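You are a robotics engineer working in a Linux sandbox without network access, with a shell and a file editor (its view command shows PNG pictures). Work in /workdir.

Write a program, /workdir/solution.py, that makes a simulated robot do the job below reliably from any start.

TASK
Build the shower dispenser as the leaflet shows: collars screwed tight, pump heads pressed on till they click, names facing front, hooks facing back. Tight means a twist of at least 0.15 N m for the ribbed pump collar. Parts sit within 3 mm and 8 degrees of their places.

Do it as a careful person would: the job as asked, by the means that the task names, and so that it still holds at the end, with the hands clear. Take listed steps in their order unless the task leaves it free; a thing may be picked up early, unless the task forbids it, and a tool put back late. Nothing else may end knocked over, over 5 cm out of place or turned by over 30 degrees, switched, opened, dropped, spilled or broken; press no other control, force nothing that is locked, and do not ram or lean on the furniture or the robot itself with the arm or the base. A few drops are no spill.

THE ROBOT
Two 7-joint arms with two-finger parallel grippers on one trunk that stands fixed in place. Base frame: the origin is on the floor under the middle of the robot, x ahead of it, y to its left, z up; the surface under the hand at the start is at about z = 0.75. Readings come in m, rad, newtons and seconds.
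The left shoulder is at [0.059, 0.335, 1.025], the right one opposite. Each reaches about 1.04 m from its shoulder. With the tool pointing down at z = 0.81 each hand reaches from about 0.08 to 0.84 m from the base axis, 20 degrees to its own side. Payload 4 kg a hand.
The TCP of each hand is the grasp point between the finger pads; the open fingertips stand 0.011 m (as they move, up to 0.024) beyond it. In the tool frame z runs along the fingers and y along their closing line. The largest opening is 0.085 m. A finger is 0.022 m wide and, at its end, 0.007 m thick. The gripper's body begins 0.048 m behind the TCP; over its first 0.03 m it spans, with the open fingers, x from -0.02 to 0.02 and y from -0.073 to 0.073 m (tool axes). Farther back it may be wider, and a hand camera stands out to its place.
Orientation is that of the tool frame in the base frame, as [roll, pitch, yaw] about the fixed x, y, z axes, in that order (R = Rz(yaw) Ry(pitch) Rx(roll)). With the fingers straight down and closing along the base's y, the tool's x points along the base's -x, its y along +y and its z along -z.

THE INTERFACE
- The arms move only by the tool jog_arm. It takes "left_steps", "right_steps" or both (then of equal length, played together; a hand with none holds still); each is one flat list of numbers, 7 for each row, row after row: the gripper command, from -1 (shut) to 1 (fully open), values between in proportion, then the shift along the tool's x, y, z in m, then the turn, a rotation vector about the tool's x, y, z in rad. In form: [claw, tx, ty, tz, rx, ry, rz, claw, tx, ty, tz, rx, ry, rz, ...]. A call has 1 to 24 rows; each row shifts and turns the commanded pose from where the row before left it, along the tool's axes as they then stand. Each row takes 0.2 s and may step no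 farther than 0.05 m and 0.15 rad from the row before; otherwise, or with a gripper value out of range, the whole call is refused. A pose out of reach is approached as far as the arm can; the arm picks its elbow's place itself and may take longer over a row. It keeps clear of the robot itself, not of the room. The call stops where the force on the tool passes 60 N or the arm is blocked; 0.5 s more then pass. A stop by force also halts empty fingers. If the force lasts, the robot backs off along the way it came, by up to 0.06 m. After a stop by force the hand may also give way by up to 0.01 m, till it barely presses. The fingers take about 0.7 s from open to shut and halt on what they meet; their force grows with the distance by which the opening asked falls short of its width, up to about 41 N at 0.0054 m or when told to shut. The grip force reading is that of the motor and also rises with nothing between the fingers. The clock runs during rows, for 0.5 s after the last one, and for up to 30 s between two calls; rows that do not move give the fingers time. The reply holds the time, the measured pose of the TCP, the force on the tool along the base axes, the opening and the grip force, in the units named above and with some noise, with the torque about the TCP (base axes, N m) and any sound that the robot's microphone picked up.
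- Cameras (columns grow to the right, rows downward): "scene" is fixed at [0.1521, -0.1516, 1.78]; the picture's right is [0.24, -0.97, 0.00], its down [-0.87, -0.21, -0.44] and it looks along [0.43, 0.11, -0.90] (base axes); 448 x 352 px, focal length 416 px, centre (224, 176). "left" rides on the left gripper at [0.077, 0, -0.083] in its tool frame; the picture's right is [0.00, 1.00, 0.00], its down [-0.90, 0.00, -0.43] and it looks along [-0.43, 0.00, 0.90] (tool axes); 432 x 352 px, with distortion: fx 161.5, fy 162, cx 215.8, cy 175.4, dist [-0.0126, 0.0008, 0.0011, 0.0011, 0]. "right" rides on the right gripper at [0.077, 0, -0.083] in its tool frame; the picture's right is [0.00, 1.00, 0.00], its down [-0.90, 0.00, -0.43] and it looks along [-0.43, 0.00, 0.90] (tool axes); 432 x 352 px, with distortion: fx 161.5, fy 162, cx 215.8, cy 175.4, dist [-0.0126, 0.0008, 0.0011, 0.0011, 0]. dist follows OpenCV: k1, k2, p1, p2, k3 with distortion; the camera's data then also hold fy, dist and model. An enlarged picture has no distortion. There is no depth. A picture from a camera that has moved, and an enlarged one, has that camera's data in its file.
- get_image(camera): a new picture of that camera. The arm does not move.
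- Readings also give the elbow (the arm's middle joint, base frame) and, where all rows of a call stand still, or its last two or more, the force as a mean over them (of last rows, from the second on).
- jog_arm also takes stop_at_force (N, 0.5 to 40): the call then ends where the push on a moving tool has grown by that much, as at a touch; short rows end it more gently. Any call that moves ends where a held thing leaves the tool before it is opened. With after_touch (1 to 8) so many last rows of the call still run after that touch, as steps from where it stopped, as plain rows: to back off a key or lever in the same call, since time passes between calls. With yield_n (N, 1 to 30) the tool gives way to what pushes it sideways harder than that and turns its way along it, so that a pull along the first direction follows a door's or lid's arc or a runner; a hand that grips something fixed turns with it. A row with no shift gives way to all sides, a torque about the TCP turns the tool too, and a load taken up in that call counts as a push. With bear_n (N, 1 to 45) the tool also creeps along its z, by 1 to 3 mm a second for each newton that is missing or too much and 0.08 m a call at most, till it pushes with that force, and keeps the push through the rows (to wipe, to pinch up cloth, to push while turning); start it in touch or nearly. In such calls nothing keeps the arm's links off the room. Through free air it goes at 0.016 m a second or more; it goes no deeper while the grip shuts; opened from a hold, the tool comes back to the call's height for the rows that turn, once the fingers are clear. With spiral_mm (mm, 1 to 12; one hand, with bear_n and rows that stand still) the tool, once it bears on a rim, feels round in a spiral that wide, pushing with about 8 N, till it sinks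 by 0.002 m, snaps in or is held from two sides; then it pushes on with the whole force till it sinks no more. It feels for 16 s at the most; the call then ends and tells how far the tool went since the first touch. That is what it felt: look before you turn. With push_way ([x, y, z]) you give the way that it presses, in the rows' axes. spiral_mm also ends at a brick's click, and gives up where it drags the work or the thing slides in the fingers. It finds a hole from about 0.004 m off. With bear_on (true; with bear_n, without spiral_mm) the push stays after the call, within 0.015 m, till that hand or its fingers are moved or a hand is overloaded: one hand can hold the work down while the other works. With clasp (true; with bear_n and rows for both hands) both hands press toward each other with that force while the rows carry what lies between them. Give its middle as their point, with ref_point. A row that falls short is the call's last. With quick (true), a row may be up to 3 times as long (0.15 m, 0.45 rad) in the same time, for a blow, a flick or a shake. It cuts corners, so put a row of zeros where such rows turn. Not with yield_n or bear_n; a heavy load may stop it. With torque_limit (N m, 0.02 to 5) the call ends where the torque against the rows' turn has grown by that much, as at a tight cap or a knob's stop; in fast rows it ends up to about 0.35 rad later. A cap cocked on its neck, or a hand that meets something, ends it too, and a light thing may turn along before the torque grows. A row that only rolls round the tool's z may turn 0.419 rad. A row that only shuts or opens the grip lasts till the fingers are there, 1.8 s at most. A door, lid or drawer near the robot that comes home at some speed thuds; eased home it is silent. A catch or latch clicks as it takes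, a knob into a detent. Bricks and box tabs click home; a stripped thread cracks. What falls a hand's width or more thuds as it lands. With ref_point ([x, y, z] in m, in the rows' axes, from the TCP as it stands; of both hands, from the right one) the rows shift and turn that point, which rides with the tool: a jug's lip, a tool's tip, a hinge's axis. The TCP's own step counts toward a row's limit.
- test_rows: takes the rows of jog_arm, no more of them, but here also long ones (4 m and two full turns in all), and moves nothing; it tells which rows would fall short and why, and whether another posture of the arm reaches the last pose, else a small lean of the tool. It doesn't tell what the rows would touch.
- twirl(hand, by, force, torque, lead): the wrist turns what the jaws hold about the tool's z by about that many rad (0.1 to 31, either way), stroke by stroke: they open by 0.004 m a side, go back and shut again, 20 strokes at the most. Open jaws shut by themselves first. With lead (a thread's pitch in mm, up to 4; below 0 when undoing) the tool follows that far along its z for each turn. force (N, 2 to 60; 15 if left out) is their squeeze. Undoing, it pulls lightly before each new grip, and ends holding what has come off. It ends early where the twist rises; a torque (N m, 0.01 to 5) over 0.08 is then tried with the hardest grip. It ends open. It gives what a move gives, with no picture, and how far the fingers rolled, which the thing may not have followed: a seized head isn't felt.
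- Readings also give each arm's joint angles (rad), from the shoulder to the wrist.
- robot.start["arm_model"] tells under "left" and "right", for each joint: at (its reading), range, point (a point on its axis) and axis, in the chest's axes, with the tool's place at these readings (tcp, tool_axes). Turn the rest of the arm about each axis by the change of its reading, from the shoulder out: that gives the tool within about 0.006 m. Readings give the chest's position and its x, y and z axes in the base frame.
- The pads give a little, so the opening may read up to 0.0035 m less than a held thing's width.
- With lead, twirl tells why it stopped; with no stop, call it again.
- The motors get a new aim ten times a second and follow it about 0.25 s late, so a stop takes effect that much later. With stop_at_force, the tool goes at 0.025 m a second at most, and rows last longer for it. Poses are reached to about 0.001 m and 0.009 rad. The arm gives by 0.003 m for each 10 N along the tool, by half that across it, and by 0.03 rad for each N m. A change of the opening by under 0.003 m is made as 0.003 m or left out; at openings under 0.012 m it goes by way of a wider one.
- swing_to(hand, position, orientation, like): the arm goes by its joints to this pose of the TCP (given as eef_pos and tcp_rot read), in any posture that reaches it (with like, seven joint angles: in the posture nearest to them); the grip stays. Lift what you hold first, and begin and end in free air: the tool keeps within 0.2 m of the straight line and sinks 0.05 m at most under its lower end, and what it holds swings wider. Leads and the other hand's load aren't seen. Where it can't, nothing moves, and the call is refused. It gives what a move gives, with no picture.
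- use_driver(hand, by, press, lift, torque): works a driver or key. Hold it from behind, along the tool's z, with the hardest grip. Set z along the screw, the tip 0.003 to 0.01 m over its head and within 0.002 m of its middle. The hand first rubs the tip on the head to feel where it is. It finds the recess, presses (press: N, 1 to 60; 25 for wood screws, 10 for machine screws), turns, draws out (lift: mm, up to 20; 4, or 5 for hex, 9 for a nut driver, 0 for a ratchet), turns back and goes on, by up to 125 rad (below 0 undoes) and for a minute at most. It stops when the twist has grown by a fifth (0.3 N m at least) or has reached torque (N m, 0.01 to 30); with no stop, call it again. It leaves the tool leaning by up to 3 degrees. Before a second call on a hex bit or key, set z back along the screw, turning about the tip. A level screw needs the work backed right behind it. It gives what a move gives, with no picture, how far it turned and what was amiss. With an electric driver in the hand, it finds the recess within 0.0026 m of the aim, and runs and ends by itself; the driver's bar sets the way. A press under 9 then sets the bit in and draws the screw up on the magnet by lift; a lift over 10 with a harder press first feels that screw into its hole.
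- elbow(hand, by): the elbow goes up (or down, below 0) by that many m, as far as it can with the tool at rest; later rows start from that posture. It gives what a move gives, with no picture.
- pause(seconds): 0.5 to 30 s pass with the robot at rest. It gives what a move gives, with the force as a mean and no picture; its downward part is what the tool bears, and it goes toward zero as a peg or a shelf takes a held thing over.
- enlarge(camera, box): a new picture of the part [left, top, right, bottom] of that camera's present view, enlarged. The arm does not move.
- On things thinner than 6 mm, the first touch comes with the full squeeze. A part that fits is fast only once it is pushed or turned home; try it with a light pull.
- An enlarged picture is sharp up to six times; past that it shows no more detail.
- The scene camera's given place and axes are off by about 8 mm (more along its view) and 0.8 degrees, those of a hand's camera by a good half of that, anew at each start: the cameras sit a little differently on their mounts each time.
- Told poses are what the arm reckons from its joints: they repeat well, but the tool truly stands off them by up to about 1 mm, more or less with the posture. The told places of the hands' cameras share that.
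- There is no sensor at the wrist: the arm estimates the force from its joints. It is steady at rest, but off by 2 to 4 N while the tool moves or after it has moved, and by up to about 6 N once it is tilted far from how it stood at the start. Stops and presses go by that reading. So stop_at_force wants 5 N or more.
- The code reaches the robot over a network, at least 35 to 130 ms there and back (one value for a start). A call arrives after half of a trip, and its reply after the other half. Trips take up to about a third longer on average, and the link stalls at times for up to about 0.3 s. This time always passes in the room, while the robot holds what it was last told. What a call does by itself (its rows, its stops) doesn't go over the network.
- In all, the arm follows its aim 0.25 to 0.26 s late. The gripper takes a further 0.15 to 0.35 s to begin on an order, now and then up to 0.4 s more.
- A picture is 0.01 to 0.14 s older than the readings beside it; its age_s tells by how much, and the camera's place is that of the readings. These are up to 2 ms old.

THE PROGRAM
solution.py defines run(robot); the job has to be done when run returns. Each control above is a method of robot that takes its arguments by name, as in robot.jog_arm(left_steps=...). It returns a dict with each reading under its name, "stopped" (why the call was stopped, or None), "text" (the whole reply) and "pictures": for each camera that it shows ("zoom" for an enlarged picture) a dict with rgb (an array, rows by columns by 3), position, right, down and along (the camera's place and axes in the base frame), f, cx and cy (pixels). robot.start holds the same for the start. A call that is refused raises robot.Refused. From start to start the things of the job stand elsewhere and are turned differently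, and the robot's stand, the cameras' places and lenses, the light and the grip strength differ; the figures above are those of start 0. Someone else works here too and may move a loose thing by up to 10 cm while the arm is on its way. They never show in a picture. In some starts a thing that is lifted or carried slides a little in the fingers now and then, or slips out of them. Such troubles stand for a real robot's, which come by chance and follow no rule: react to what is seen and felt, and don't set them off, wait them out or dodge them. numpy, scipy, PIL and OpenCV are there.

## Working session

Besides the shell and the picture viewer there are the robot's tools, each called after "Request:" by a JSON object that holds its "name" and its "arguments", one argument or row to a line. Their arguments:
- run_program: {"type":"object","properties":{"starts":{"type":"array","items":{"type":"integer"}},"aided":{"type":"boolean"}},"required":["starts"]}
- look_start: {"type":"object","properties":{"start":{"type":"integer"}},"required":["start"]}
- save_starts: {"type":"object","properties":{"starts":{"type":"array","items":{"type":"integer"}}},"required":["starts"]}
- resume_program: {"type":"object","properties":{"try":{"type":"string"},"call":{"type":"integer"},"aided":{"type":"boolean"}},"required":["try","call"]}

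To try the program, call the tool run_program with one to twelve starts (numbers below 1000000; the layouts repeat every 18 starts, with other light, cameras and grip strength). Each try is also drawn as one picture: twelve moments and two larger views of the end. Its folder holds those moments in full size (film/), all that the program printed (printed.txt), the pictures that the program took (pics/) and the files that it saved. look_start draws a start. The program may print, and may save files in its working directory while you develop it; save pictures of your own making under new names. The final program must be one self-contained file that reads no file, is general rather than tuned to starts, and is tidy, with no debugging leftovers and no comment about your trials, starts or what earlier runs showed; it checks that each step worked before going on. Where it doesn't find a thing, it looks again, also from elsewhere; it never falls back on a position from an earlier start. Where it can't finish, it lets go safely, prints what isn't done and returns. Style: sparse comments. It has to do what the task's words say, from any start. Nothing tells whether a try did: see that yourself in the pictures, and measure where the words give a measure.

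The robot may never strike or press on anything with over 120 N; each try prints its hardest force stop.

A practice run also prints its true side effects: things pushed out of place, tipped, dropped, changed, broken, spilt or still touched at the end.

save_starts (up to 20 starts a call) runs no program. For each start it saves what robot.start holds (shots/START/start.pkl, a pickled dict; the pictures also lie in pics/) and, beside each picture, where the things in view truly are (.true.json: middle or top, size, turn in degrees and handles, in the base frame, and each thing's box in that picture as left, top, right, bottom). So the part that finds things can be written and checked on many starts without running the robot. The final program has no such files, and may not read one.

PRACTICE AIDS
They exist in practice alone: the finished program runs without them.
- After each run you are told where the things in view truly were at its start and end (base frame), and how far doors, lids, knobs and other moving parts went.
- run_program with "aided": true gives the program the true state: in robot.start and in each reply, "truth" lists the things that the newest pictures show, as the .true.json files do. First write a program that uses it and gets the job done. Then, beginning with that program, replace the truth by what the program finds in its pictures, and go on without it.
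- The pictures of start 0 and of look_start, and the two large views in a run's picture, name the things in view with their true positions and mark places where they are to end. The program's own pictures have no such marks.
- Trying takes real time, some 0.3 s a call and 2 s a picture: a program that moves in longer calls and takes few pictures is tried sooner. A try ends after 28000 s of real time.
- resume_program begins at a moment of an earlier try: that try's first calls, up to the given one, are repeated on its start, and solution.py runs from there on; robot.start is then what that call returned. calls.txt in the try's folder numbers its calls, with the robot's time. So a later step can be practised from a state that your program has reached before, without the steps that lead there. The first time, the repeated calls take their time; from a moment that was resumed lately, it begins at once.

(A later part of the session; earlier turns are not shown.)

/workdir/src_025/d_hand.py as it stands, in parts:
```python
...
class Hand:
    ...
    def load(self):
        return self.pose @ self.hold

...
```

```bash
cd /workdir && cat src/c_vision.py
```

```text
class View:
    """An undistorted picture. mount is the camera's error (shift, turn), shared with its hand."""

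    def __init__(self, picture, mount, tool, opening):
        self.rgb = picture["rgb"]
        self.smooth = cv2.GaussianBlur(self.rgb.astype(np.float32), (0, 0), 0.9)
        self.f, self.centre = picture["f"], np.array([picture["cx"], picture["cy"]]) - 0.5
        u, _, v = np.linalg.svd(np.c_[picture["right"], picture["down"], picture["along"]])
        self.told = frame(picture["position"], u @ v)
        self.mount, self.tool = mount, tool
        self.fingers = Shape(fillers=gripper_boxes(opening))
        gx, gy = (cv2.Sobel(self.smooth, cv2.CV_32F, *d) / 8 for d in ((1, 0), (0, 1)))
        doubled = np.dstack([(gx * gx - gy * gy).mean(2), 2 * (gx * gy).mean(2)])
        power = np.linalg.norm(doubled, axis=2, keepdims=True)
        self.faint = max(1.5, 2.5 * np.sqrt(np.percentile(power, 40)))
        self.directions = doubled / (power + self.faint ** 2)
        self.fields = {}
        self.busy = cv2.blur(np.linalg.norm(self.directions, axis=2), (9, 9))
        greys = self.smooth[np.ptp(self.smooth, axis=2) < 0.25 * self.smooth.max(2)]
        cast = unit(np.median(greys, axis=0) + 1) * 3 ** 0.5 if len(greys) > 2000 else 1
        self.hue, self.saturation, self.value = cv2.split(
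            cv2.cvtColor(np.float32(self.smooth / cast / 255), cv2.COLOR_RGB2HSV))
        self.tinted = {colour: self.tint(colour, COLOURS[colour][2]) for colour in COLOURS}

    def tint(self, colour, saturation):
        low, high, _ = COLOURS[colour]
        return np.float32((self.hue > low) & (self.hue < high) & (self.saturation > saturation) & (self.value > 0.08))

    def filled(self, colour, point):
        """Where the colour shows, with holes up to a bottle neck's width near the point filled in."""
        size = int(0.022 / self.pixel_size(point)) | 1
        return cv2.morphologyEx(self.tinted[colour], cv2.MORPH_CLOSE, np.ones((size, size)))

    def edge_field(self, reach):
        """For eight ways that an edge may run: how clearly one passes within so many pixels."""
        if reach not in self.fields:
            angles = np.arange(8) * np.pi / 4
            field = np.float32([self.directions @ (np.cos(a), np.sin(a)) for a in angles]).clip(0) ** 2
            disc = cv2.getStructuringElement(cv2.MORPH_ELLIPSE, (2 * reach + 1,) * 2)
            field = np.array([cv2.dilate(layer, disc) for layer in field])
            field -= 0.6 * np.array([cv2.blur(layer, (4 * reach + 7,) * 2) for layer in field])
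            field[:, [0, -1]] = field[:, :, [0, -1]] = np.nan
            self.fields[reach] = field
        return self.fields[reach]

    @property
    def camera(self):
        return self.told @ frame(self.mount[:3], turn(self.mount[3:]))

    def project(self, points):
        local = apply(inverse(self.camera), points)
        return local[..., :2] / np.maximum(local[..., 2:], 1e-3) * self.f + self.centre

    def on_level(self, pixels, height):
        camera = self.camera
        rays = np.c_[(np.reshape(pixels, (-1, 2)) - self.centre) / self.f, np.ones(np.size(pixels) // 2)]
        rays = rays @ camera[:3, :3].T
        return camera[:3, 3] + rays * ((height - camera[2, 3]) / np.minimum(rays[:, 2], -1e-3))[:, None]

    def shows(self, points, margin=0.3 * MM):
        pixels = self.project(points)
        inside = ((pixels > 2) & (pixels < np.array(self.rgb.shape[1::-1]) - 3)).all(-1)
        to_tool = inverse(self.tool)
        return inside & ~self.fingers.hides(apply(to_tool, points), apply(to_tool, self.camera[:3, 3]), margin)

    def pixel_size(self, point):
        return max(apply(inverse(self.camera), point)[2], 0.02) / self.f

    def read(self, image, points):
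        return sample(image, self.project(points)[None])[0]

    def edges_of(self, shape, pose, floor=-np.inf, others=(), anywhere=False):
        """The shape's edge points in sight (in its own frame) and the picture's normals there."""
        eye = self.camera[:3, 3]
        edges = shape.seen_from(apply(inverse(pose), eye))
        points = apply(pose, edges[:, :3])
        keep = points[:, 2] > floor
        if not anywhere:
            keep &= self.shows(points)
        for other, at in others:
            keep &= ~other.hides(apply(inverse(at), points), apply(inverse(at), eye), -0.5 * MM)
        tangents = self.project(points + MM * edges[:, 3:] @ pose[:3, :3].T) - self.project(points)
        keep &= np.linalg.norm(tangents, axis=1) > 0.15 * MM / self.pixel_size(pose[:3, 3])
        return edges[keep, :3], unit(tangents[keep, ::-1] * [1, -1])

    def nearest_edges(self, pixels, normals, reach):
        """How far along each normal the likeliest edge lies, and how clear it is (0 to 1)."""
        steps = np.arange(-np.ceil(reach) - 1, np.ceil(reach) + 1.1, 0.5)
        line = pixels[:, None] + steps[:, None] * normals[:, None]
        aside = 1.5 * (normals[:, ::-1] * [1, -1])[:, None]
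        left, middle, right = (sample(self.smooth, line + k * aside) for k in (-1, 0, 1))
        mean = (left + middle + right) / 3
        across = np.sqrt(((mean[:, 2:] - mean[:, :-2]) ** 2).mean(2))
        lengthwise = np.sqrt(((right - left)[:, 1:-1] ** 2).mean(2)) / 3
        a, b, c = across[:, :-2], across[:, 1:-1], across[:, 2:]
        clear = b ** 2 / (b ** 2 + self.faint ** 2 + (2.5 * lengthwise[:, 1:-1]) ** 2) * ((b >= a) & (b > c))
        steps = steps[2:-2]
        best = np.argmax(clear * b ** 0.3 * np.exp(-(steps / reach) ** 2), axis=1)
        a, b, c, clear = (v[np.arange(len(best)), best] for v in (a, b, c, clear))
        return steps[best] + 0.25 * np.clip((a - c) / np.minimum(a - 2 * b + c, -1e-6), -2, 2), clear


def sample(image, pixels):
    pixels = np.clip(pixels, -10, 2000).astype(np.float32)
    return cv2.remap(image, pixels[..., 0], pixels[..., 1], cv2.INTER_LINEAR, borderMode=cv2.BORDER_REPLICATE)


def both_ways(normals):
    """Weights for the edges that run mainly one way and for those across them: one long line is no match."""
    return (normals @ np.linalg.eigh(normals.T @ normals)[1]) ** 2


def balanced(total, count):
    count = count + 1e-9
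    return np.prod((total.clip(0) / count) ** (0.2 + 0.6 * count / count.sum(-1, keepdims=True)), axis=-1)


def support(shape, pose, views, floor=-np.inf, others=()):
    """The share of the shape's edges that the pictures bear out; less if little of it is in sight."""
    total, count, possible = np.zeros(2), np.zeros(2), 0
    for view in views:
        points, normals = view.edges_of(shape, pose, floor, others)
        possible = max(possible, len(view.edges_of(shape, pose, floor, anywhere=True)[0]))
        if len(points):
            slack = max(0.9, 0.4 * MM / view.pixel_size(pose[:3, 3]))
            offsets, clear = view.nearest_edges(view.project(apply(pose, points)), normals, 1.5 * slack)
            weights = both_ways(normals)
            total += (clear * np.exp(-0.5 * (offsets / slack) ** 2)) @ weights
            count += weights.sum(0)
    return float(balanced(total, count) * min(1, count.sum() / (0.45 * possible + 1)))


def fit(shape, pose, views, spread, axes=np.eye(3), reach=2.5 * MM, floor=-np.inf, others=(), mount_spread=None,
        pivot=None):
    """Moves the pose onto the pictures' edges. spread: how far it may be off along and about the given axes.

    With mount_spread the camera's mount is corrected as well.
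    """
    pivot = apply(pose, shape.middle) if pivot is None else pivot
    spread = np.r_[spread, [] if mount_spread is None else mount_spread] + 1e-7
    start, state, first_mount = pose, np.zeros(len(spread)), views[0].mount.copy()
    for window in np.r_[np.geomspace(reach, 0.6 * MM, 7), 0.5 * MM, 0.5 * MM]:
        rows, errors = [np.diag(1 / spread)], [-state / spread]
        for view in views:
            points, normals = view.edges_of(shape, pose, floor, others)
            if len(points) < 5:
                continue
            points, camera, size = apply(pose, points), view.camera, view.pixel_size(pivot)
            span = max(1.5, window / size)
            offsets, clear = view.nearest_edges(view.project(points), normals, span)
            local = apply(inverse(camera), points)
            slope = np.c_[normals, -(normals * local[:, :2]).sum(1) / local[:, 2]] * view.f / local[:, 2:]
            world = slope @ camera[:3, :3].T
            columns = [world @ axes, np.cross(points - pivot - axes @ state[:3], world) @ axes]
            if mount_spread is not None:
                columns += [-slope, -np.cross(local, slope)]
            weight = np.sqrt(clear / (1 + (2.5 * offsets / span) ** 2)) / max(0.7, 0.6 * span)
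            rows.append(np.hstack(columns) * weight[:, None])
            errors.append(offsets * weight)
        state += np.linalg.lstsq(np.vstack(rows) * spread, np.concatenate(errors), rcond=None)[0] * spread
        pose = frame(pivot + axes @ state[:3], turn(axes @ state[3:6])) @ shifted(start, -pivot)
        if mount_spread is not None:
            views[0].mount[:] = first_mount + state[6:]
    return pose


def match(shape, poses, shifts, views, slack, floor=-np.inf, others=(), points_used=70):
    """Rough scores for every pose moved by every shift, from how the pictures' edges run."""
    total, count = np.zeros((2, len(poses), len(shifts), 2))
    for view in views:
        centre = apply(poses[0], shape.middle)
        if not view.shows(centre + shifts, -3 * MM).any():
            continue
        field = view.edge_field(int(np.clip(round(slack / view.pixel_size(centre) - 0.3), 0, 6)))
        to_camera = inverse(view.camera)
        moves = (shifts @ to_camera[:3, :3].T).astype(np.float32)
        for i, pose in enumerate(poses):
            points, normals = view.edges_of(shape, pose, floor, others, anywhere=True)
            if len(points) < 5:
                continue
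            chosen = np.linspace(0, len(points) - 1, min(points_used, len(points))).astype(int)
            ways = np.round(np.arctan2(normals[chosen, 1], normals[chosen, 0]) * 8 / np.pi).astype(int) % 8
            local = apply(to_camera @ pose, points[chosen]).astype(np.float32) + moves[:, None]
            columns, rows = (np.clip(local[..., k] / local[..., 2] * view.f + (view.centre[k] + 0.5), 0,
                                     field.shape[2 - k] - 1).astype(np.int32) for k in (0, 1))
            seen, weights = field[ways, rows, columns], both_ways(normals[chosen]) / len(chosen)
            total[i] += np.nan_to_num(seen) @ weights
            count[i] += np.isfinite(seen) @ weights
    return balanced(total, count) * (1 - 0.6 * np.exp(-count.sum(2)))


def colour_share(shape, pose, colour, views, floor=-np.inf, others=()):
    """The share of the shape that shows the colour, where no other bottle is in line with it."""
    points = apply(pose, shape.middle + 0.7 * (shape.cloud - shape.middle))
    points, seen = points[points[:, 2] > floor + 2 * MM], []
    for view in views:
        eye, keep = view.camera[:3, 3], view.shows(points)
        for other, at in others:
            if other is BOTTLE:
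                keep &= ~other.hides(apply(inverse(at), 2 * points - eye), apply(inverse(at), eye), 2 * MM)
        seen += list(view.read(view.tinted[colour], points)[keep])
    return np.mean(seen) if len(seen) > 0.2 * len(points) else 0.0


def candidates(shape, rest, level, views, low, high, colour=None, grid=2.5 * MM, yaws=None, tile=0.09):
    """(score, pose) of the best match in each patch where the shape's middle may lie between low and high."""
    if yaws is None:
        spread = np.linalg.norm(((shape.cloud - shape.middle) @ rest.axes.T)[:, :2], axis=1).max()
        yaws = np.linspace(0, rest.period, max(1, round(rest.period * spread / (1.7 * grid))), endpoint=False)
    in_sight = shape.cloud[(shape.cloud @ rest.axes.T)[:, 2] + rest.height > rest.hidden]
    middle = (in_sight.min(0) + in_sight.max(0)) / 2
    height = level + rest.height + (rest.axes @ middle)[2]
    steps = np.arange(-tile / 2, tile / 2, grid)
    all_shifts = np.array([(a, b, 0) for a in steps for b in steps])
    found = []
    for x, y in itertools.product(*(np.arange(a, b, tile) + tile / 2 for a, b in zip(low, high))):
        places = all_shifts + (x, y, height)
        likely, sighted = np.zeros(len(places)), np.zeros(len(places))
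        for view in views:
            size = max(3, int(2 * shape.radius / view.pixel_size(places[0])))
            hint = view.filled(colour, places[0]) if colour else cv2.dilate(view.busy, np.ones((size // 2 + 1,) * 2))
            sighted += view.shows(places)
            likely += view.shows(places) * view.read(hint, places)
        shifts = all_shifts[(likely > (0.45 if colour else 0.3) * sighted) & (places[:, :2] <= high).all(1)]
        if not len(shifts):
            continue
        turns = [turn(Z * yaw) @ rest.axes for yaw in yaws]
        poses = [frame((x, y, height) - axes @ middle, axes) for axes in turns]
        scores = match(shape, poses, shifts, views, grid / 2, level + rest.hidden)
        for _ in range(3):
            i, k = np.unravel_index(scores.argmax(), scores.shape)
            if scores[i, k] > 0.08:
                found.append((scores[i, k], shifted(poses[i], shifts[k])))
            scores[:, np.linalg.norm(shifts - shifts[k], axis=1) < 4 * grid] = 0
    return sorted(found, key=lambda c: -c[0])


def base_near(pose, view):
    """The quality and the pose of the base, as a camera has it whose mount isn't known yet."""
    shifts = square_grid(28 * MM, 2 * MM, np.arange(-28, 29, 4) * MM)
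    scores = match(BASE, [pose], shifts, [view], 1.5 * MM, points_used=200)
    pose = fit(BASE, shifted(pose, shifts[scores.argmax()]), [view], [5 * MM] * 3 + [0.02, 0.02, 0.04], reach=5 * MM)
    return support(BASE, pose, [view]), pose


def refined(kind, rest, level, pose, views, colour=None, reach=3 * MM, others=()):
    """The part fitted near the pose, as it rests."""
    floor = level + rest.hidden
    spread = [4 * MM, 4 * MM, 0.3 * MM + 0.03 * rest.play, rest.play, rest.play, 0.15 if rest.period else 0]
    others = [(shape, at) for shape, at in others if shape.gap(apply(inverse(at), pose[None, :3, 3])) < 0.15]
    pose = fit(kind.shape, pose, views, spread, reach=reach, floor=floor, others=others)
    quality = support(kind.shape, pose, views, floor, others)
    cloud = apply(pose, kind.shape.cloud)
    cloud = cloud[cloud[:, 2] > floor + 3 * MM]
    gaps = [shape.gap(apply(inverse(at), cloud)) for shape, at in others]
    if any((gap < MM).mean() > 0.45 or (gap < -1.5 * MM).mean() > 0.1 for gap in gaps):
        quality = 0
    if len(views) > 1 and sum(view.shows(apply(pose, kind.shape.middle[None]))[0] for view in views) < 2:
        quality *= 0.75
    if colour:
        quality *= min(1, colour_share(kind.shape, pose, colour, views, floor, others) / 0.7)
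    return Part(kind, pose, rest, quality, colour)


def askew(kind, level, pose, views, colour, others):
    """The part fitted near the pose, leaning on something or propped up by it."""
    pose = fit(kind.shape, pose, views, [6 * MM] * 3 + [0.15] * 3, reach=6 * MM)
    rest = Rest((pose[2, 3] - level) / MM, pose[:3, :3], play=3)
    part = refined(kind, rest, level, pose, views, colour, 3 * MM, others)
    part.quality -= 0.03 if -MAT_THICKNESS - 3 * MM < part.cloud[:, 2].min() - level < 0.08 else 1
    return part


def coloured_bodies(colour, level, views, low, high, step=6 * MM):
    """The middles of bottle-sized spaces that show the colour from every side."""
    spans = [np.arange(a, b, step) for a, b in zip((*low, level - 0.01), (*high, level + 0.13))]
    grid = np.stack(np.meshgrid(*spans, indexing="ij"), -1)
    points, (hits, seen) = grid.reshape(-1, 3), np.zeros((2, grid[..., 0].size))
    for view in views:
        shown = view.shows(points)
        mask = view.filled(colour, view.on_level(view.centre, level + 0.06)[0])
        seen += shown
        hits += shown * sample(mask, view.project(grid).reshape(len(grid), -1, 2)).ravel()
    full = uniform_filter(np.float32((hits > 0.7 * seen) & (seen > 1)).reshape(grid.shape[:3]), 9, mode="constant")
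    middles, full = [], full.ravel()
    while full.max() > 0.4 and len(middles) < 2:
        near = np.linalg.norm(points - points[full.argmax()], axis=1) < 0.07
        middles.append(points[near & (full > 0.85 * full.max())].mean(0))
        full[near] = 0
    return middles


def askew_bottles(colour, level, views, low, high, others):
    """Bottles in any attitude and at any height."""
    attitudes = [turn(Z * bearing) @ turn(Y * tilt) @ turn(Z * (roll - bearing))
                 for tilt in np.arange(0, 106, 15) * DEG for roll in np.arange(0, 90, 18) * DEG
                 for bearing in np.linspace(0, WHOLE, max(1, round(22 * np.sin(tilt))), endpoint=False)]
    across, upward = np.arange(-10, 11, 4) * MM, np.arange(-21, 15, 7) * MM
    shifts, parts = np.array(list(itertools.product(across, across, upward))), []
    for middle in coloured_bodies(colour, level, views, low, high):
        near = sorted(views, key=lambda v: -v.shows(middle + 2 * shifts).mean() / v.pixel_size(middle))[:4]
        poses = [frame(middle - axes @ BOTTLE.middle, axes) for axes in attitudes]
        scores = match(BOTTLE, poses, shifts, near, 2.5 * MM)
        for i in np.argsort(-scores.max(1))[:16]:
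            parts.append(askew(BOTTLES, level, shifted(poses[i], shifts[scores[i].argmax()]), views, colour, others))
    return parts


def leaning(kind, level, views, low, high, colour, others):
    """Parts that are propped up by something."""
    guesses = [guess for rest in kind.leanings()
               for guess in candidates(kind.shape, rest, level, views, low, high, colour, 4 * MM, tile=0.14)[:4]]
    guesses.sort(key=lambda guess: -guess[0])
    return [askew(kind, level, pose, views, colour, others) for _, pose in guesses[:40]]


def spot(kind, level, views, low, high, colour=None, others=(), anyhow=False, tries=20):
    """Possible parts of a kind in the pictures, the best first and no two in one place."""
    grid, parts = 3.5 * MM if kind is BOTTLES else 2.5 * MM, []
    rests = kind.rests(anyhow or kind is BOTTLES)
    for rest in rests:
        guesses = candidates(kind.shape, rest, level, views, low, high, colour, grid)[:tries // min(3, len(rests))]
        parts += [refined(kind, rest, level, pose, views, colour, 1.3 * grid, others) for _, pose in guesses]
    if kind is BOTTLES and not any(part.quality > 0.57 for part in parts):
        parts += askew_bottles(colour, level, views, low, high, others)
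    elif anyhow:
        likely = sorted((p for p in parts if not p.rest.holder), key=lambda p: -p.quality)[:10]
        parts += [askew(kind, level, p.pose, views, colour, others) for p in likely]
        if not any(part.quality > 0.54 for part in parts) and (high - low).max() < 0.3:
            parts += leaning(kind, level, views, low, high, colour, others)
    distinct = []
    for part in sorted(parts, key=lambda p: -p.quality):
        if all(np.linalg.norm(part.middle - other.middle) > kind.shape.radius for other in distinct):
            distinct.append(part)
    return distinct


def held_pose(kind, hold, view):
    """The held part's pose in the tool frame, and its quality. It may have slid, swung or rolled between the pads."""
    shape, axes = kind.shape, view.tool[:3, :3]
    pivot = apply(view.tool, 16 * MM * Z)

    def guesses(axis, angles, shifts, count=3):
        poses = [frame(pivot, turn(axis * a * DEG)) @ shifted(start, -pivot) for a in angles]
        scores = match(shape, poses, shifts, [view], 0.4 * MM, points_used=150)
        best = np.unravel_index(np.argsort(-scores, None)[:count], scores.shape)
        return [shifted(poses[i], shifts[k]) for i, k in zip(*best)]

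    def best_fit(poses, aside=0.3 * MM, along=MM, swinging=0.002):
        spread = [aside, MM, along, 0.1 * shape.radius, swinging, 0.004]
        poses = [fit(shape, pose, [view], spread, axes, 1.2 * MM, pivot=pivot) for pose in poses]
        return best_of((support(shape, pose, [view]), pose) for pose in poses)

    start, steps = view.tool @ hold, np.arange(-2, 2.1, 0.5)
    rolls = steps if kind in (PUMPS, HOOKS) else [0]
    quality, pose = best_fit([start] + guesses(axes[:, 0], rolls, np.outer(steps, MM * axes[:, 1])), along=0.3 * MM)
    down = np.outer(np.arange(-3, 14), -MM * Z)
    twists = range(-20, 21) if kind is HEADS else [0]
    for other, margin in ((best_fit(guesses(axes[:, 2], twists, down)), 0.08),
                          (best_fit(guesses(axes[:, 1], range(-16, 17), down), swinging=0.02), 0.15)):
        if other[0] > max(0.42, quality + margin):
            quality, pose = other
    if quality < 0.5:
        anywhere = np.vstack([down + axes[:, 0] * x * MM for x in range(-7, 8)])
        other = best_fit(guesses(axes[:, 1], range(-24, 25), anywhere, 12), MM, MM, 0.02)
        if other[0] > max(0.42, quality + 0.08):
            quality, pose = other
    return inverse(view.tool) @ pose, quality


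def lettering(pose, view):
    """The face of a name plate that is in view (-1 or 1 along its x), and the height of the white letters on it."""
    side = np.sign(apply(inverse(pose), view.camera[:3, 3])[0])
    spots = np.array(list(itertools.product([2 * side], np.arange(-14, 14, 0.4), np.arange(4, 32, 0.4)))) * MM
    saturation, white = (view.read(image, apply(pose, spots)) for image in (view.saturation, view.smooth.min(2)))
    letters = (saturation < 0.55 * np.median(saturation)) | (white > 1.4 * np.median(white) + 10)
    return side, np.median(spots[letters, 2]) if letters.mean() > 0.04 else None
```

```bash
cd /workdir && ls runs/025 | head -30; cat dev/tail.py; cat tmp/drop.py | head -150
```

```text
# ---- dev logging ----
import pickle as _pk, time as _tm
np.set_printoptions(precision=1, suppress=True, linewidth=200)
_LOG = {'views': [], 'fits': [], 'truth': [], 'calls': []}; _S = {'calls': 0, 'depth': 0, 'last': None}
_NAMES = {id(v): k for k, v in list(globals().items()) if isinstance(v, Shape)}
def _d(T):
    if T is None: return 'None'
    return '[%.1f %.1f %.1f|%.1f %.1f %.1f]' % (*(T[:3, 3] * 1000), *(Rotation.from_matrix(T[:3, :3]).as_euler('xyz') / DEG))
def _f(x):
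    if isinstance(x, Part): return f'{x}{_d(x.pose)}q{x.quality:.2f}'
    if isinstance(x, Hand): return x.name[0]
    if isinstance(x, Kind): return x.name
    if isinstance(x, np.ndarray): return _d(x) if x.shape == (4, 4) else (str(x * 1000) if x.size < 7 else '..')
    if isinstance(x, (list, tuple)): return '(' + ' '.join(_f(v) for v in x[:5]) + ')'
    if isinstance(x, float): return '%.4f' % x
    if isinstance(x, (View, Rest, Shape)): return type(x).__name__[0]
    return str(x)
_OUT = open('log.txt', 'w')
def _say(*a): _OUT.write('%d/%d ' % (_S['calls'], len(_LOG['views'])) + ' ' * _S['depth'] + ' '.join(map(str, a)) + '\n'); _OUT.flush()
_init = View.__init__
def _vinit(self, picture, mount, tool, opening):
    _init(self, picture, mount, tool, opening); self.n = len(_LOG['views'])
    _LOG['views'].append(dict(pic={k: v for k, v in picture.items() if k != 'rgb'}, mount=mount, tool=tool, opening=opening))
View.__init__ = _vinit
_sup = support
def support(shape, pose, views, floor=-np.inf, others=()):
    q = _sup(shape, pose, views, floor, others)
    _LOG['fits'].append(dict(shape=_NAMES.get(id(shape)), pose=pose, views=[v.n for v in views], floor=floor, q=q)); return q
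_spot = spot
def spot(kind, *a, **k):
    t = _tm.process_time(); r = _spot(kind, *a, **k); _say('spot %.1fs' % (_tm.process_time() - t), _f(r[:5])); return r
class _Rob:
    def __init__(s, r): s.r = r; s.start = r.start; s.Refused = r.Refused
    def __getattr__(s, n):
        def call(**k):
            rep = getattr(s.r, n)(**k); _S['calls'] += 1
            if n == 'enlarge':
                _LOG['truth'].append(rep.get('truth'))
            h = k.get('hand') or ('left' if 'left_steps' in k else 'right')
            extra = [l[:200] for l in rep['text'].split('\n') if not l.startswith(('left_', 'right_', 'chest', 'clock', 'left joints', 'right joints', 'truth', 'stops so far'))] if n != 'enlarge' else []
            if 'torque_limit' in k: extra = ['STOP' if rep['stopped'] else '', 'T%.2f yaw%.0f' % (rep[h + '_ft_torque'][2], rep[h + '_tcp_rot'][2] / DEG)] + extra[1 if rep['stopped'] else 0:]
            _LOG['calls'].append({q: rep.get(q) for q in [h + w for w in ('_eef_pos', '_tcp_rot', '_opening', '_contact_force', '_joint angles', '_grip_force')] + ['clock', 'stopped']})
            if extra or 'stop_at_force' in k and k['stop_at_force'] > 10:
                _say('>', n, k.get('stop_at_force', ''), np.array(rep[h + '_eef_pos']) * 1000, 'w%.1f' % (rep[h + '_opening'] * 1000), 'F', rep[h + '_contact_force'], ['touch' if 'changed by as much' in l else l for l in extra])
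            return rep
        return call
def _wrap(cls, name, before=False):
    fn = getattr(cls, name)
    def w(self, *a, **k):
        if before: _say('*' + name, *map(_f, a), 't=%.0f' % self.link.readings.get('clock', 0))
        _S['depth'] += 1
        try: r = fn(self, *a, **k)
        except Trouble as e:
            _say('!!', name, e, 'w%.1f' % (a[0].opening * 1000), _d(a[0].pose)); raise
        finally: _S['depth'] -= 1
        h = a[0]
        if name == 'look_in_hand': _say('LIH', h.part, 'q%.2f' % h.part.quality, _d(h.hold), 'w%.1f' % (h.opening * 1000))
        elif name == 'aim_at': _say('seat', _d(r))
        elif name == 'lower_in': _say('lower_in over %.1f' % (self.height_over(h, a[1]) * 1000), 'off', (h.load - a[1])[:2, 3] * 1000)
        elif name == 'screw': _say('screw over %.1f' % (self.height_over(h, a[1]) * 1000))
        elif name == 'check_base': _say('base', r, 'q%.2f' % _LOG['fits'][-1]['q'], _d(h.base))
        elif not before: _say(name, *map(_f, a[1:]), '->', _f(r))
        if name in ('look_in_hand', 'inspect', 'look_closely') and _LOG['truth'] and _LOG['truth'][-1]:
            _q, _p = (h.part, h.load) if name == 'look_in_hand' else (a[1], a[1].pose)
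            _m = apply(_p, _q.kind.shape.middle); _t = _LOG['truth'][-1]
            _t = _t['things'] if isinstance(_t, dict) else _t
            _t = min(_t, key=lambda t: np.linalg.norm(t['centre'] - _m) + (_q.kind.name.split()[-1] != t['name'].split()[-1]))
            _say('   true-est', _t['name'], (_t['centre'] - _m) * 1000, 'yaw', _t['yaw'], 'tilt', _t['tilt'])
        if name == 'calibrate': _say('mount', h.mount * 1000, 'base', _d(h.base))
        return r
    setattr(cls, name, w)
for _n in ('calibrate', 'read_leaflet', 'look_closely', 'look_in_hand', 'inspect', 'lower_in', 'screw', 'check_base', 'press', 'aim_at', 'free_place', 'find_top'): _wrap(Job, _n)
for _n in ('mount_part', 'pick', 'put', 'search', 'put_down', 'survey'): _wrap(Job, _n, True)
_run = run
def run(robot):
    t = _tm.time()
    try: _run(_Rob(robot))
    finally:
        _pk.dump(_LOG, open('log.pkl', 'wb')); print('real %.0f cpu %.0f' % (_tm.time() - t, _tm.process_time()))


# ---- forced drops (practice only) ----
_D = {'arm': False, 'plan': None, 'broken': set()}
_KINDS = (PLATES, BOTTLES, SEALS, PUMPS, COLLARS, HEADS, HOOKS)
_go = Hand.go
def _dropgo(self, *targets, step=0.04):
    if _D['arm'] and self.part and len(targets) > 4:
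        _D['arm'] = False
        poses = self.path([self.within_reach(t) for t in targets], step)
        k = int(_D['rng'].integers(1, max(2, min(len(poses) - 2, 21))))
        rows = []
        for i, pose in enumerate(poses[:k + 3]):
            s = inverse(self.aim) @ pose
            if i == k: self.claw = float(np.clip((self.width + 0.015) / 0.0425 - 1, -1, 1))
            rows += [self.claw, *s[:3, 3], *turn_vector(s[:3, :3])]; self.aim = pose
        self.link.do('jog_arm', **{self.name + '_steps': [float(v) for v in rows]})
        self.aim = self.pose
        _say('DROP', self.part, 'row', k, 'of', len(poses), _d(self.load)); print('DROP', self.part, _d(self.load))
        self.lose()
    return _go(self, *targets, step=step)
Hand.go = _dropgo
_mount = Job.mount_part
import copy as _cp
_T0 = _tm.time()
def _retire(self, hand, kind, column):
    colour = self.colour_for(kind, column)
    while len(self.loose(kind, colour)) > self.needed(kind, colour) - 1:
        p = min(self.loose(kind, colour), key=lambda p: abs(p.middle[1] - hand.base[1, 3]) + (p.rest is kind.rests(False)[0])); p.kind = _cp.copy(kind)
def _dropmount(self, hand, kind, column):
    if _D['plan'] is None:
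        _D['rng'] = np.random.default_rng(_SEED + int(abs(self.link.robot.start['left_eef_pos'][0]) * 1e5))
        _D['plan'] = {(k, c) for k, c in STEPS if _D['rng'].random() < _P[_KINDS.index(k)]}
    if _tm.time() - _T0 > _CAP: raise Trouble('practice time is up')
    if column in _D['broken'] and kind in GOES_ON: return _retire(self, hand, kind, column)
    _D['arm'] = (kind, column) in _D['plan']; t = _S['calls']; armed = _D['arm']; _D['t'] = _tm.time(); _D['n'] = 0
    try:
        _mount(self, hand, kind, column)
        if armed: print('  fitted after', _S['calls'] - t, 'calls', int(_tm.time() - _D['t']), 's', len(self.loose(kind, self.colour_for(kind, column))), 'left of', self.needed(kind, self.colour_for(kind, column)) - 1)
    except Trouble as e:
        print('  FAILED', kind.name, column, e)
        if kind not in (PLATES, HOOKS): _D['broken'].add(column)
        try: self.free_hand(hand)
        except Trouble:
            hand.let_go()
        _retire(self, hand, kind, column)
Job.mount_part = _dropmount
_search = Job.search
def _logsearch(self, hand, kind, colour, place, height):
    _D['n'] = _D.get('n', 0) + 1
    if _D['n'] > 4 or _D['n'] > 1 and _tm.time() - _D['t'] > 1000: raise Trouble('practice cap')
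    n = len(_LOG['truth']); _search(self, hand, kind, colour, place, height); seen = {}
    for T in _LOG['truth'][n:]:
        for t in (T['things'] if isinstance(T, dict) else T or []):
            if t['name'].split()[-1] == kind.name.split()[-1]: seen[tuple(t['centre'])] = t
    _say('TRUE', [(t['name'], np.array(t['centre']) * 1000, t['yaw'], t['tilt']) for t in seen.values() if t['centre'][2] < 0.83])
    _say('LOOSE', [(_f(p), p.middle * 1000) for p in self.loose(kind, colour)])
Job.search = _logsearch
for _n in ('drag', 'make_ready'): _wrap(Job, _n, True)
_SEED, _CAP, _P = 2, 5400, (.25, .15, .4, .35, .35, .45, .4)ls: cannot access 'runs/025': No such file or directory
```

```bash
cd /workdir && d=$(ls -d runs/025*/*142* runs/025*142* 2>/dev/null | head -1); echo $d; ls $d; sed -n 395,450p $d/log.txt | cut -c1-260
```

```text
runs/025_start142
calls.txt
film
film.png
log.pkl
log.txt
pics
printed.txt
solution.py
763/260    look_closely collar[658.4 -208.7 777.1|-180.0 -0.0 -30.0]q0.73 -> None
763/260       true-est ribbed pump collar [-68.4 -56.3   0.7] yaw -90.0 tilt 0
767/261    look_closely collar[658.3 -208.2 777.1|179.9 -0.1 -30.0]q0.75 -> None
767/261       true-est ribbed pump collar [-68.3 -56.8   0.7] yaw -90.0 tilt 0
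773/262    LIH collar q0.78 [-2.1 -1.3 12.8|35.6 -18.6 114.2] w32.8
773/262       true-est ribbed pump collar [-67.8 -57.  -11.3] yaw -90.0 tilt 0
773/262   *put_down r None t=1672
773/262    free_place None -> ([423.5 -74.7 775.7|-90.0 30.0 -90.0] R)
776/263    LIH collar q0.58 [-6.6 -1.2 16.4|35.7 -18.7 114.2] w32.8
776/263       true-est ribbed pump collar [ 157.1 -189.8  -22.7] yaw -90.0 tilt 0
778/263    > jog_arm 5 [415.  -76.2 787.2] w32.8 F [2.6, 0.0, 2.9] ['touch']
780/263   *pick r collar[423.4 -74.9 775.7|-90.0 30.0 -90.0]q0.58 90 t=1694
781/263    > jog_arm  [404.4 -76.7 944.6] w40.3 F [2.6, 0.3, 1.3] ['right hand out of reach, approached as far as the arm can: row 23 (row 23: joint 6, 7 at its end (1 is at the shoulder); short by 0.002 m and 0.052 rad)']
782/263    > jog_arm  [403.3 -76.3 944.6] w40.3 F [2.5, 0.3, 1.3] ['right hand out of reach, approached as far as the arm can: row 1 (row 1: joint 6, 7 at its end (1 is at the shoulder); short by 0.003 m and 0.105 rad)']
784/263    > jog_arm  [402.5 -75.7 943.6] w40.3 F [1.9, -0.1, 1.0] ['right hand out of reach, approached as far as the arm can: row 1 (row 1: joint 6, 7 at its end (1 is at the shoulder); short by 0.005 m and 0.105 rad)']
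786/263    > jog_arm  [402.6 -75.8 943.6] w40.3 F [1.7, -0.2, 1.1] ['right hand out of reach, approached as far as the arm can: row 1 (row 1: joint 6, 7 at its end (1 is at the shoulder); short by 0.005 m and 0.105 rad)']
788/263    > jog_arm  [401.1 -76.2 942.6] w40.3 F [2.3, -0.1, 1.0] ['right hand out of reach, approached as far as the arm can: row 1 (row 1: joint 6, 7 at its end (1 is at the shoulder); short by 0.005 m and 0.105 rad)']
789/263    !! pick the right arm can't reach its place w40.3 [401.1 -76.2 942.6|161.9 6.8 110.8]
789/263   !! make_ready the right arm can't reach its place w40.3 [401.1 -76.2 942.6|161.9 6.8 110.8]
790/263  *search r collar None [401.1 -76.2 942.6] 0.2200 t=1710
790/263   *survey r [ 261.1 -216.2] [541.1  63.8] 0.2200 collar t=1710
791/263    > jog_arm  [400.2 -76.4 942.3] w40.3 F [2.7, 0.0, 1.0] ['right hand out of reach, approached as far as the arm can: row 3 (row 3: joint 6, 7 at its end (1 is at the shoulder); short by 0.006 m and 0.105 rad)']
793/263    > jog_arm  [398.8 -77.  942.3] w40.3 F [2.6, 0.5, 0.8] ['right hand out of reach, approached as far as the arm can: row 1 (row 1: joint 6, 7 at its end (1 is at the shoulder); short by 0.007 m and 0.105 rad)']
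795/263    > jog_arm  [398.4 -77.5 942.3] w40.3 F [2.6, 0.1, 1.0] ['right hand out of reach, approached as far as the arm can: row 1 (row 1: joint 6, 7 at its end (1 is at the shoulder); short by 0.007 m and 0.105 rad)']
797/263    > jog_arm  [396.9 -78.  942.4] w40.3 F [3.1, 0.3, 1.0] ['right hand out of reach, approached as far as the arm can: row 1 (row 1: joint 6, 7 at its end (1 is at the shoulder); short by 0.007 m and 0.105 rad)']
798/263    !! survey the right arm can't reach its place w40.3 [397.0 -78.0 942.4|162.1 7.0 111.7]
798/263   !! search the right arm can't reach its place w40.3 [397.0 -78.0 942.4|162.1 7.0 111.7]
799/263  *search r collar None [397.  -78.  942.4] 0.2350 t=1720
799/263   *survey r [ 257. -218.] [537.  62.] 0.2350 collar t=1720
800/263    > jog_arm  [396.1 -77.4 942.5] w40.3 F [2.6, 0.6, 1.0] ['right hand out of reach, approached as far as the arm can: row 3 (row 3: joint 6, 7 at its end (1 is at the shoulder); short by 0.006 m and 0.105 rad)']
802/263    > jog_arm  [395.8 -78.7 942.4] w40.3 F [2.8, 0.9, 1.1] ['right hand out of reach, approached as far as the arm can: row 1 (row 1: joint 6, 7 at its end (1 is at the shoulder); short by 0.007 m and 0.105 rad)']
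804/263    > jog_arm  [394.4 -78.8 942.4] w40.3 F [2.1, 0.6, 1.2] ['right hand out of reach, approached as far as the arm can: row 1 (row 1: joint 6, 7 at its end (1 is at the shoulder); short by 0.007 m and 0.105 rad)']
806/263    > jog_arm  [393.  -79.5 942.4] w40.3 F [2.1, 0.6, 0.9] ['right hand out of reach, approached as far as the arm can: row 1 (row 1: joint 6, 7 at its end (1 is at the shoulder); short by 0.007 m and 0.105 rad)']
807/263    !! survey the right arm can't reach its place w40.3 [393.0 -79.5 942.3|162.3 7.2 112.6]
807/263   !! search the right arm can't reach its place w40.3 [393.0 -79.5 942.3|162.3 7.2 112.6]
808/263  *search r collar None [393.  -79.5 942.3] 0.1900 t=1730
808/263   *survey r [ 253.  -219.5] [533.   60.5] 0.1900 collar t=1730
809/263    > jog_arm  [392.  -78.9 942.3] w40.3 F [1.8, 0.3, 0.8] ['right hand out of reach, approached as far as the arm can: row 3 (row 3: joint 6, 7 at its end (1 is at the shoulder); short by 0.006 m and 0.105 rad)']
811/263    > jog_arm  [391.2 -80.  942.5] w40.3 F [1.4, 0.7, 1.5] ['right hand out of reach, approached as far as the arm can: row 1 (row 1: joint 6, 7 at its end (1 is at the shoulder); short by 0.007 m and 0.105 rad)']
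813/263    > jog_arm  [390.4 -79.9 941.8] w40.3 F [1.5, 1.1, 1.7] ['right hand out of reach, approached as far as the arm can: row 1 (row 1: joint 6, 7 at its end (1 is at the shoulder); short by 0.006 m and 0.105 rad)']
815/263    > jog_arm  [388.5 -80.5 941.6] w40.3 F [1.3, 0.9, 1.7] ['right hand out of reach, approached as far as the arm can: row 1 (row 1: joint 6, 7 at its end (1 is at the shoulder); short by 0.006 m and 0.105 rad)']
816/263    !! survey the right arm can't reach its place w40.3 [388.6 -80.6 941.6|162.4 7.7 113.5]
816/263   !! search the right arm can't reach its place w40.3 [388.6 -80.6 941.6|162.4 7.7 113.5]
817/263  !! mount_part practice cap w40.3 [388.6 -80.6 941.6|162.4 7.7 113.5]
818/263 *mount_part r hook 1 t=1740
818/263  *make_ready r hook[663.3 -305.0 761.2|-0.2 3.9 -0.6]q0.59 t=1740
818/263  *pick r hook[663.3 -305.0 761.2|-0.2 3.9 -0.6]q0.59 t=1740
820/263   > jog_arm  [391.  -83.7 940.8] w40.3 F [1.8, -0.1, 1.4] ['right hand out of reach, approached as far as the arm can: row 3 (row 3: joint 6, 7 at its end (1 is at the shoulder); short by 0.034 m and 0.052 rad)']
822/263   > jog_arm  [393.  -86.  940.8] w40.3 F [1.9, 0.6, 1.9] ['right hand out of reach, approached as far as the arm can: row 1 (row 1: joint 6, 7 at its end (1 is at the shoulder); short by 0.044 m and 0.07 rad)']
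824/263   > jog_arm  [395.9 -89.3 939.5] w40.3 F [0.9, 1.0, 1.7] ['right hand out of reach, approached as far as the arm can: row 1 (row 1: joint 6, 7 at its end (1 is at the shoulder); short by 0.043 m and 0.07 rad)']
826/263   > jog_arm  [397.6 -92.1 939.1] w40.3 F [0.6, 0.5, 1.1] ['right hand out of reach, approached as far as the arm can: row 1 (row 1: joint 6, 7 at its end (1 is at the shoulder); short by 0.043 m and 0.07 rad)']
827/263   !! pick the right arm can't reach its place w40.3 [397.6 -92.0 939.1|162.6 6.6 112.0]
828/263  *search r hook None [397.6 -92.  939.1] 0.2050 t=1751
828/263   *survey r [ 257.6 -232. ] [537.6  48. ] 0.2050 hook t=1751
829/263    > jog_arm  [396.3 -92.3 941.2] w36.5 F [1.7, 0.5, 1.1] ['right hand out of reach, approached as far as the arm can: row 3 (row 3: joint 6, 7 at its end (1 is at the shoulder); short by 0.006 m and 0.105 rad)']
831/263    > jog_arm  [395.4 -91.8 941.1] w36.5 F [1.8, 0.5, 0.7] ['right hand out of reach, approached as far as the arm can: row 1 (row 1: joint 6, 7 at its end (1 is at the shoulder); short by 0.006 m and 0.105 rad)']
```

```bash
cd /workdir && python3 - <<'E'
import pickle, numpy as np
np.set_printoptions(precision=2,suppress=True,linewidth=200)
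L=pickle.load(open('runs/025_start142/log.pkl','rb'))
for i in range(770,792):
    c=L['calls'][i]
    print(i+1,c.get('right_eef_pos'),c.get('right_tcp_rot'),c.get('right_joint angles'))
s=pickle.load(open('shots/0/start.pkl','rb')) 
for j in s['arm_model']['right']['joints'] if isinstance(s['arm_model']['right'],dict) and 'joints' in s['arm_model']['right'] else s['arm_model']['right']: print(j)
E
grep -n "^78[0-3] " runs/025_start142/calls.txt | cut -c1-300; head -3 runs/025_start142/calls.txt | cut -c1-300
```

```text
771 [0.6587, -0.1985, 0.7857] [-3.14, 0.693, 1.576] [0.454, 1.253, -0.15, 0.766, 0.728, 1.552, 0.871]
772 [0.659, -0.1982, 0.7975] [-3.142, 0.693, 1.576] [0.454, 1.237, -0.15, 0.763, 0.726, 1.567, 0.883]
773 None None None
774 [0.6125, -0.0761, 0.9068] [3.138, -0.881, 0.01] [1.342, 0.822, 1.026, 2.014, 0.707, -0.176, -1.503]
775 [0.4158, -0.0765, 0.8073] [-3.142, -0.876, 0.003] [1.347, 0.812, 0.293, 2.424, -0.97, -0.73, -0.232]
776 None None None
777 [0.4157, -0.0764, 0.7977] [-3.141, -0.878, 0.005] [1.339, 0.845, 0.278, 2.421, -0.953, -0.749, -0.265]
778 [0.415, -0.0762, 0.7872] [-3.141, -0.878, 0.005] [1.332, 0.881, 0.264, 2.417, -0.937, -0.771, -0.302]
779 [0.415, -0.0763, 0.7872] [-3.141, -0.878, 0.005] [1.332, 0.881, 0.264, 2.417, -0.937, -0.771, -0.302]
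780 [0.3612, -0.0764, 0.8315] [-3.141, -0.878, 0.003] [1.534, 0.723, 0.288, 2.485, -1.208, -0.71, -0.141]
781 [0.4044, -0.0767, 0.9446] [2.824, 0.117, 1.925] [0.047, 1.321, -2.042, 1.972, -1.684, -2.049, 3.06]
782 [0.4033, -0.0763, 0.9446] [2.824, 0.119, 1.927] [0.051, 1.319, -2.039, 1.974, -1.686, -2.047, 3.058]
783 [0.4033, -0.0763, 0.9446] [2.824, 0.119, 1.925] [0.051, 1.319, -2.04, 1.974, -1.686, -2.047, 3.058]
784 [0.4025, -0.0757, 0.9436] [2.824, 0.119, 1.934] [0.051, 1.319, -2.039, 1.977, -1.686, -2.044, 3.061]
785 [0.4026, -0.0758, 0.9436] [2.824, 0.119, 1.934] [0.051, 1.319, -2.039, 1.977, -1.686, -2.046, 3.061]
786 [0.4026, -0.0758, 0.9436] [2.824, 0.119, 1.934] [0.051, 1.319, -2.039, 1.977, -1.686, -2.046, 3.061]
787 [0.4026, -0.0758, 0.9436] [2.824, 0.119, 1.934] [0.051, 1.319, -2.039, 1.977, -1.686, -2.046, 3.061]
788 [0.4011, -0.0762, 0.9426] [2.823, 0.118, 1.935] [0.051, 1.321, -2.039, 1.983, -1.688, -2.044, 3.056]
789 [0.4011, -0.0762, 0.9426] [2.826, 0.118, 1.933] [0.051, 1.321, -2.039, 1.983, -1.688, -2.044, 3.056]
790 [0.4011, -0.0762, 0.9426] [2.826, 0.118, 1.933] [0.051, 1.321, -2.039, 1.983, -1.688, -2.044, 3.056]
791 [0.4002, -0.0764, 0.9423] [2.824, 0.119, 1.944] [0.049, 1.319, -2.04, 1.988, -1.689, -2.04, 3.061]
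792 [0.4003, -0.0765, 0.9422] [2.826, 0.119, 1.943] [0.049, 1.319, -2.039, 1.988, -1.689, -2.04, 3.061]
at
range
point
axis
slides
tcp
tool_axes
780:780 1693.7 s jog_arm
781:781 1700.6 s jog_arm
782:782 1701.4 s jog_arm
783:783 1702.7 s jog_arm
1 0.2 s enlarge
2 3.6 s jog_arm
3 8.9 s jog_arm
```

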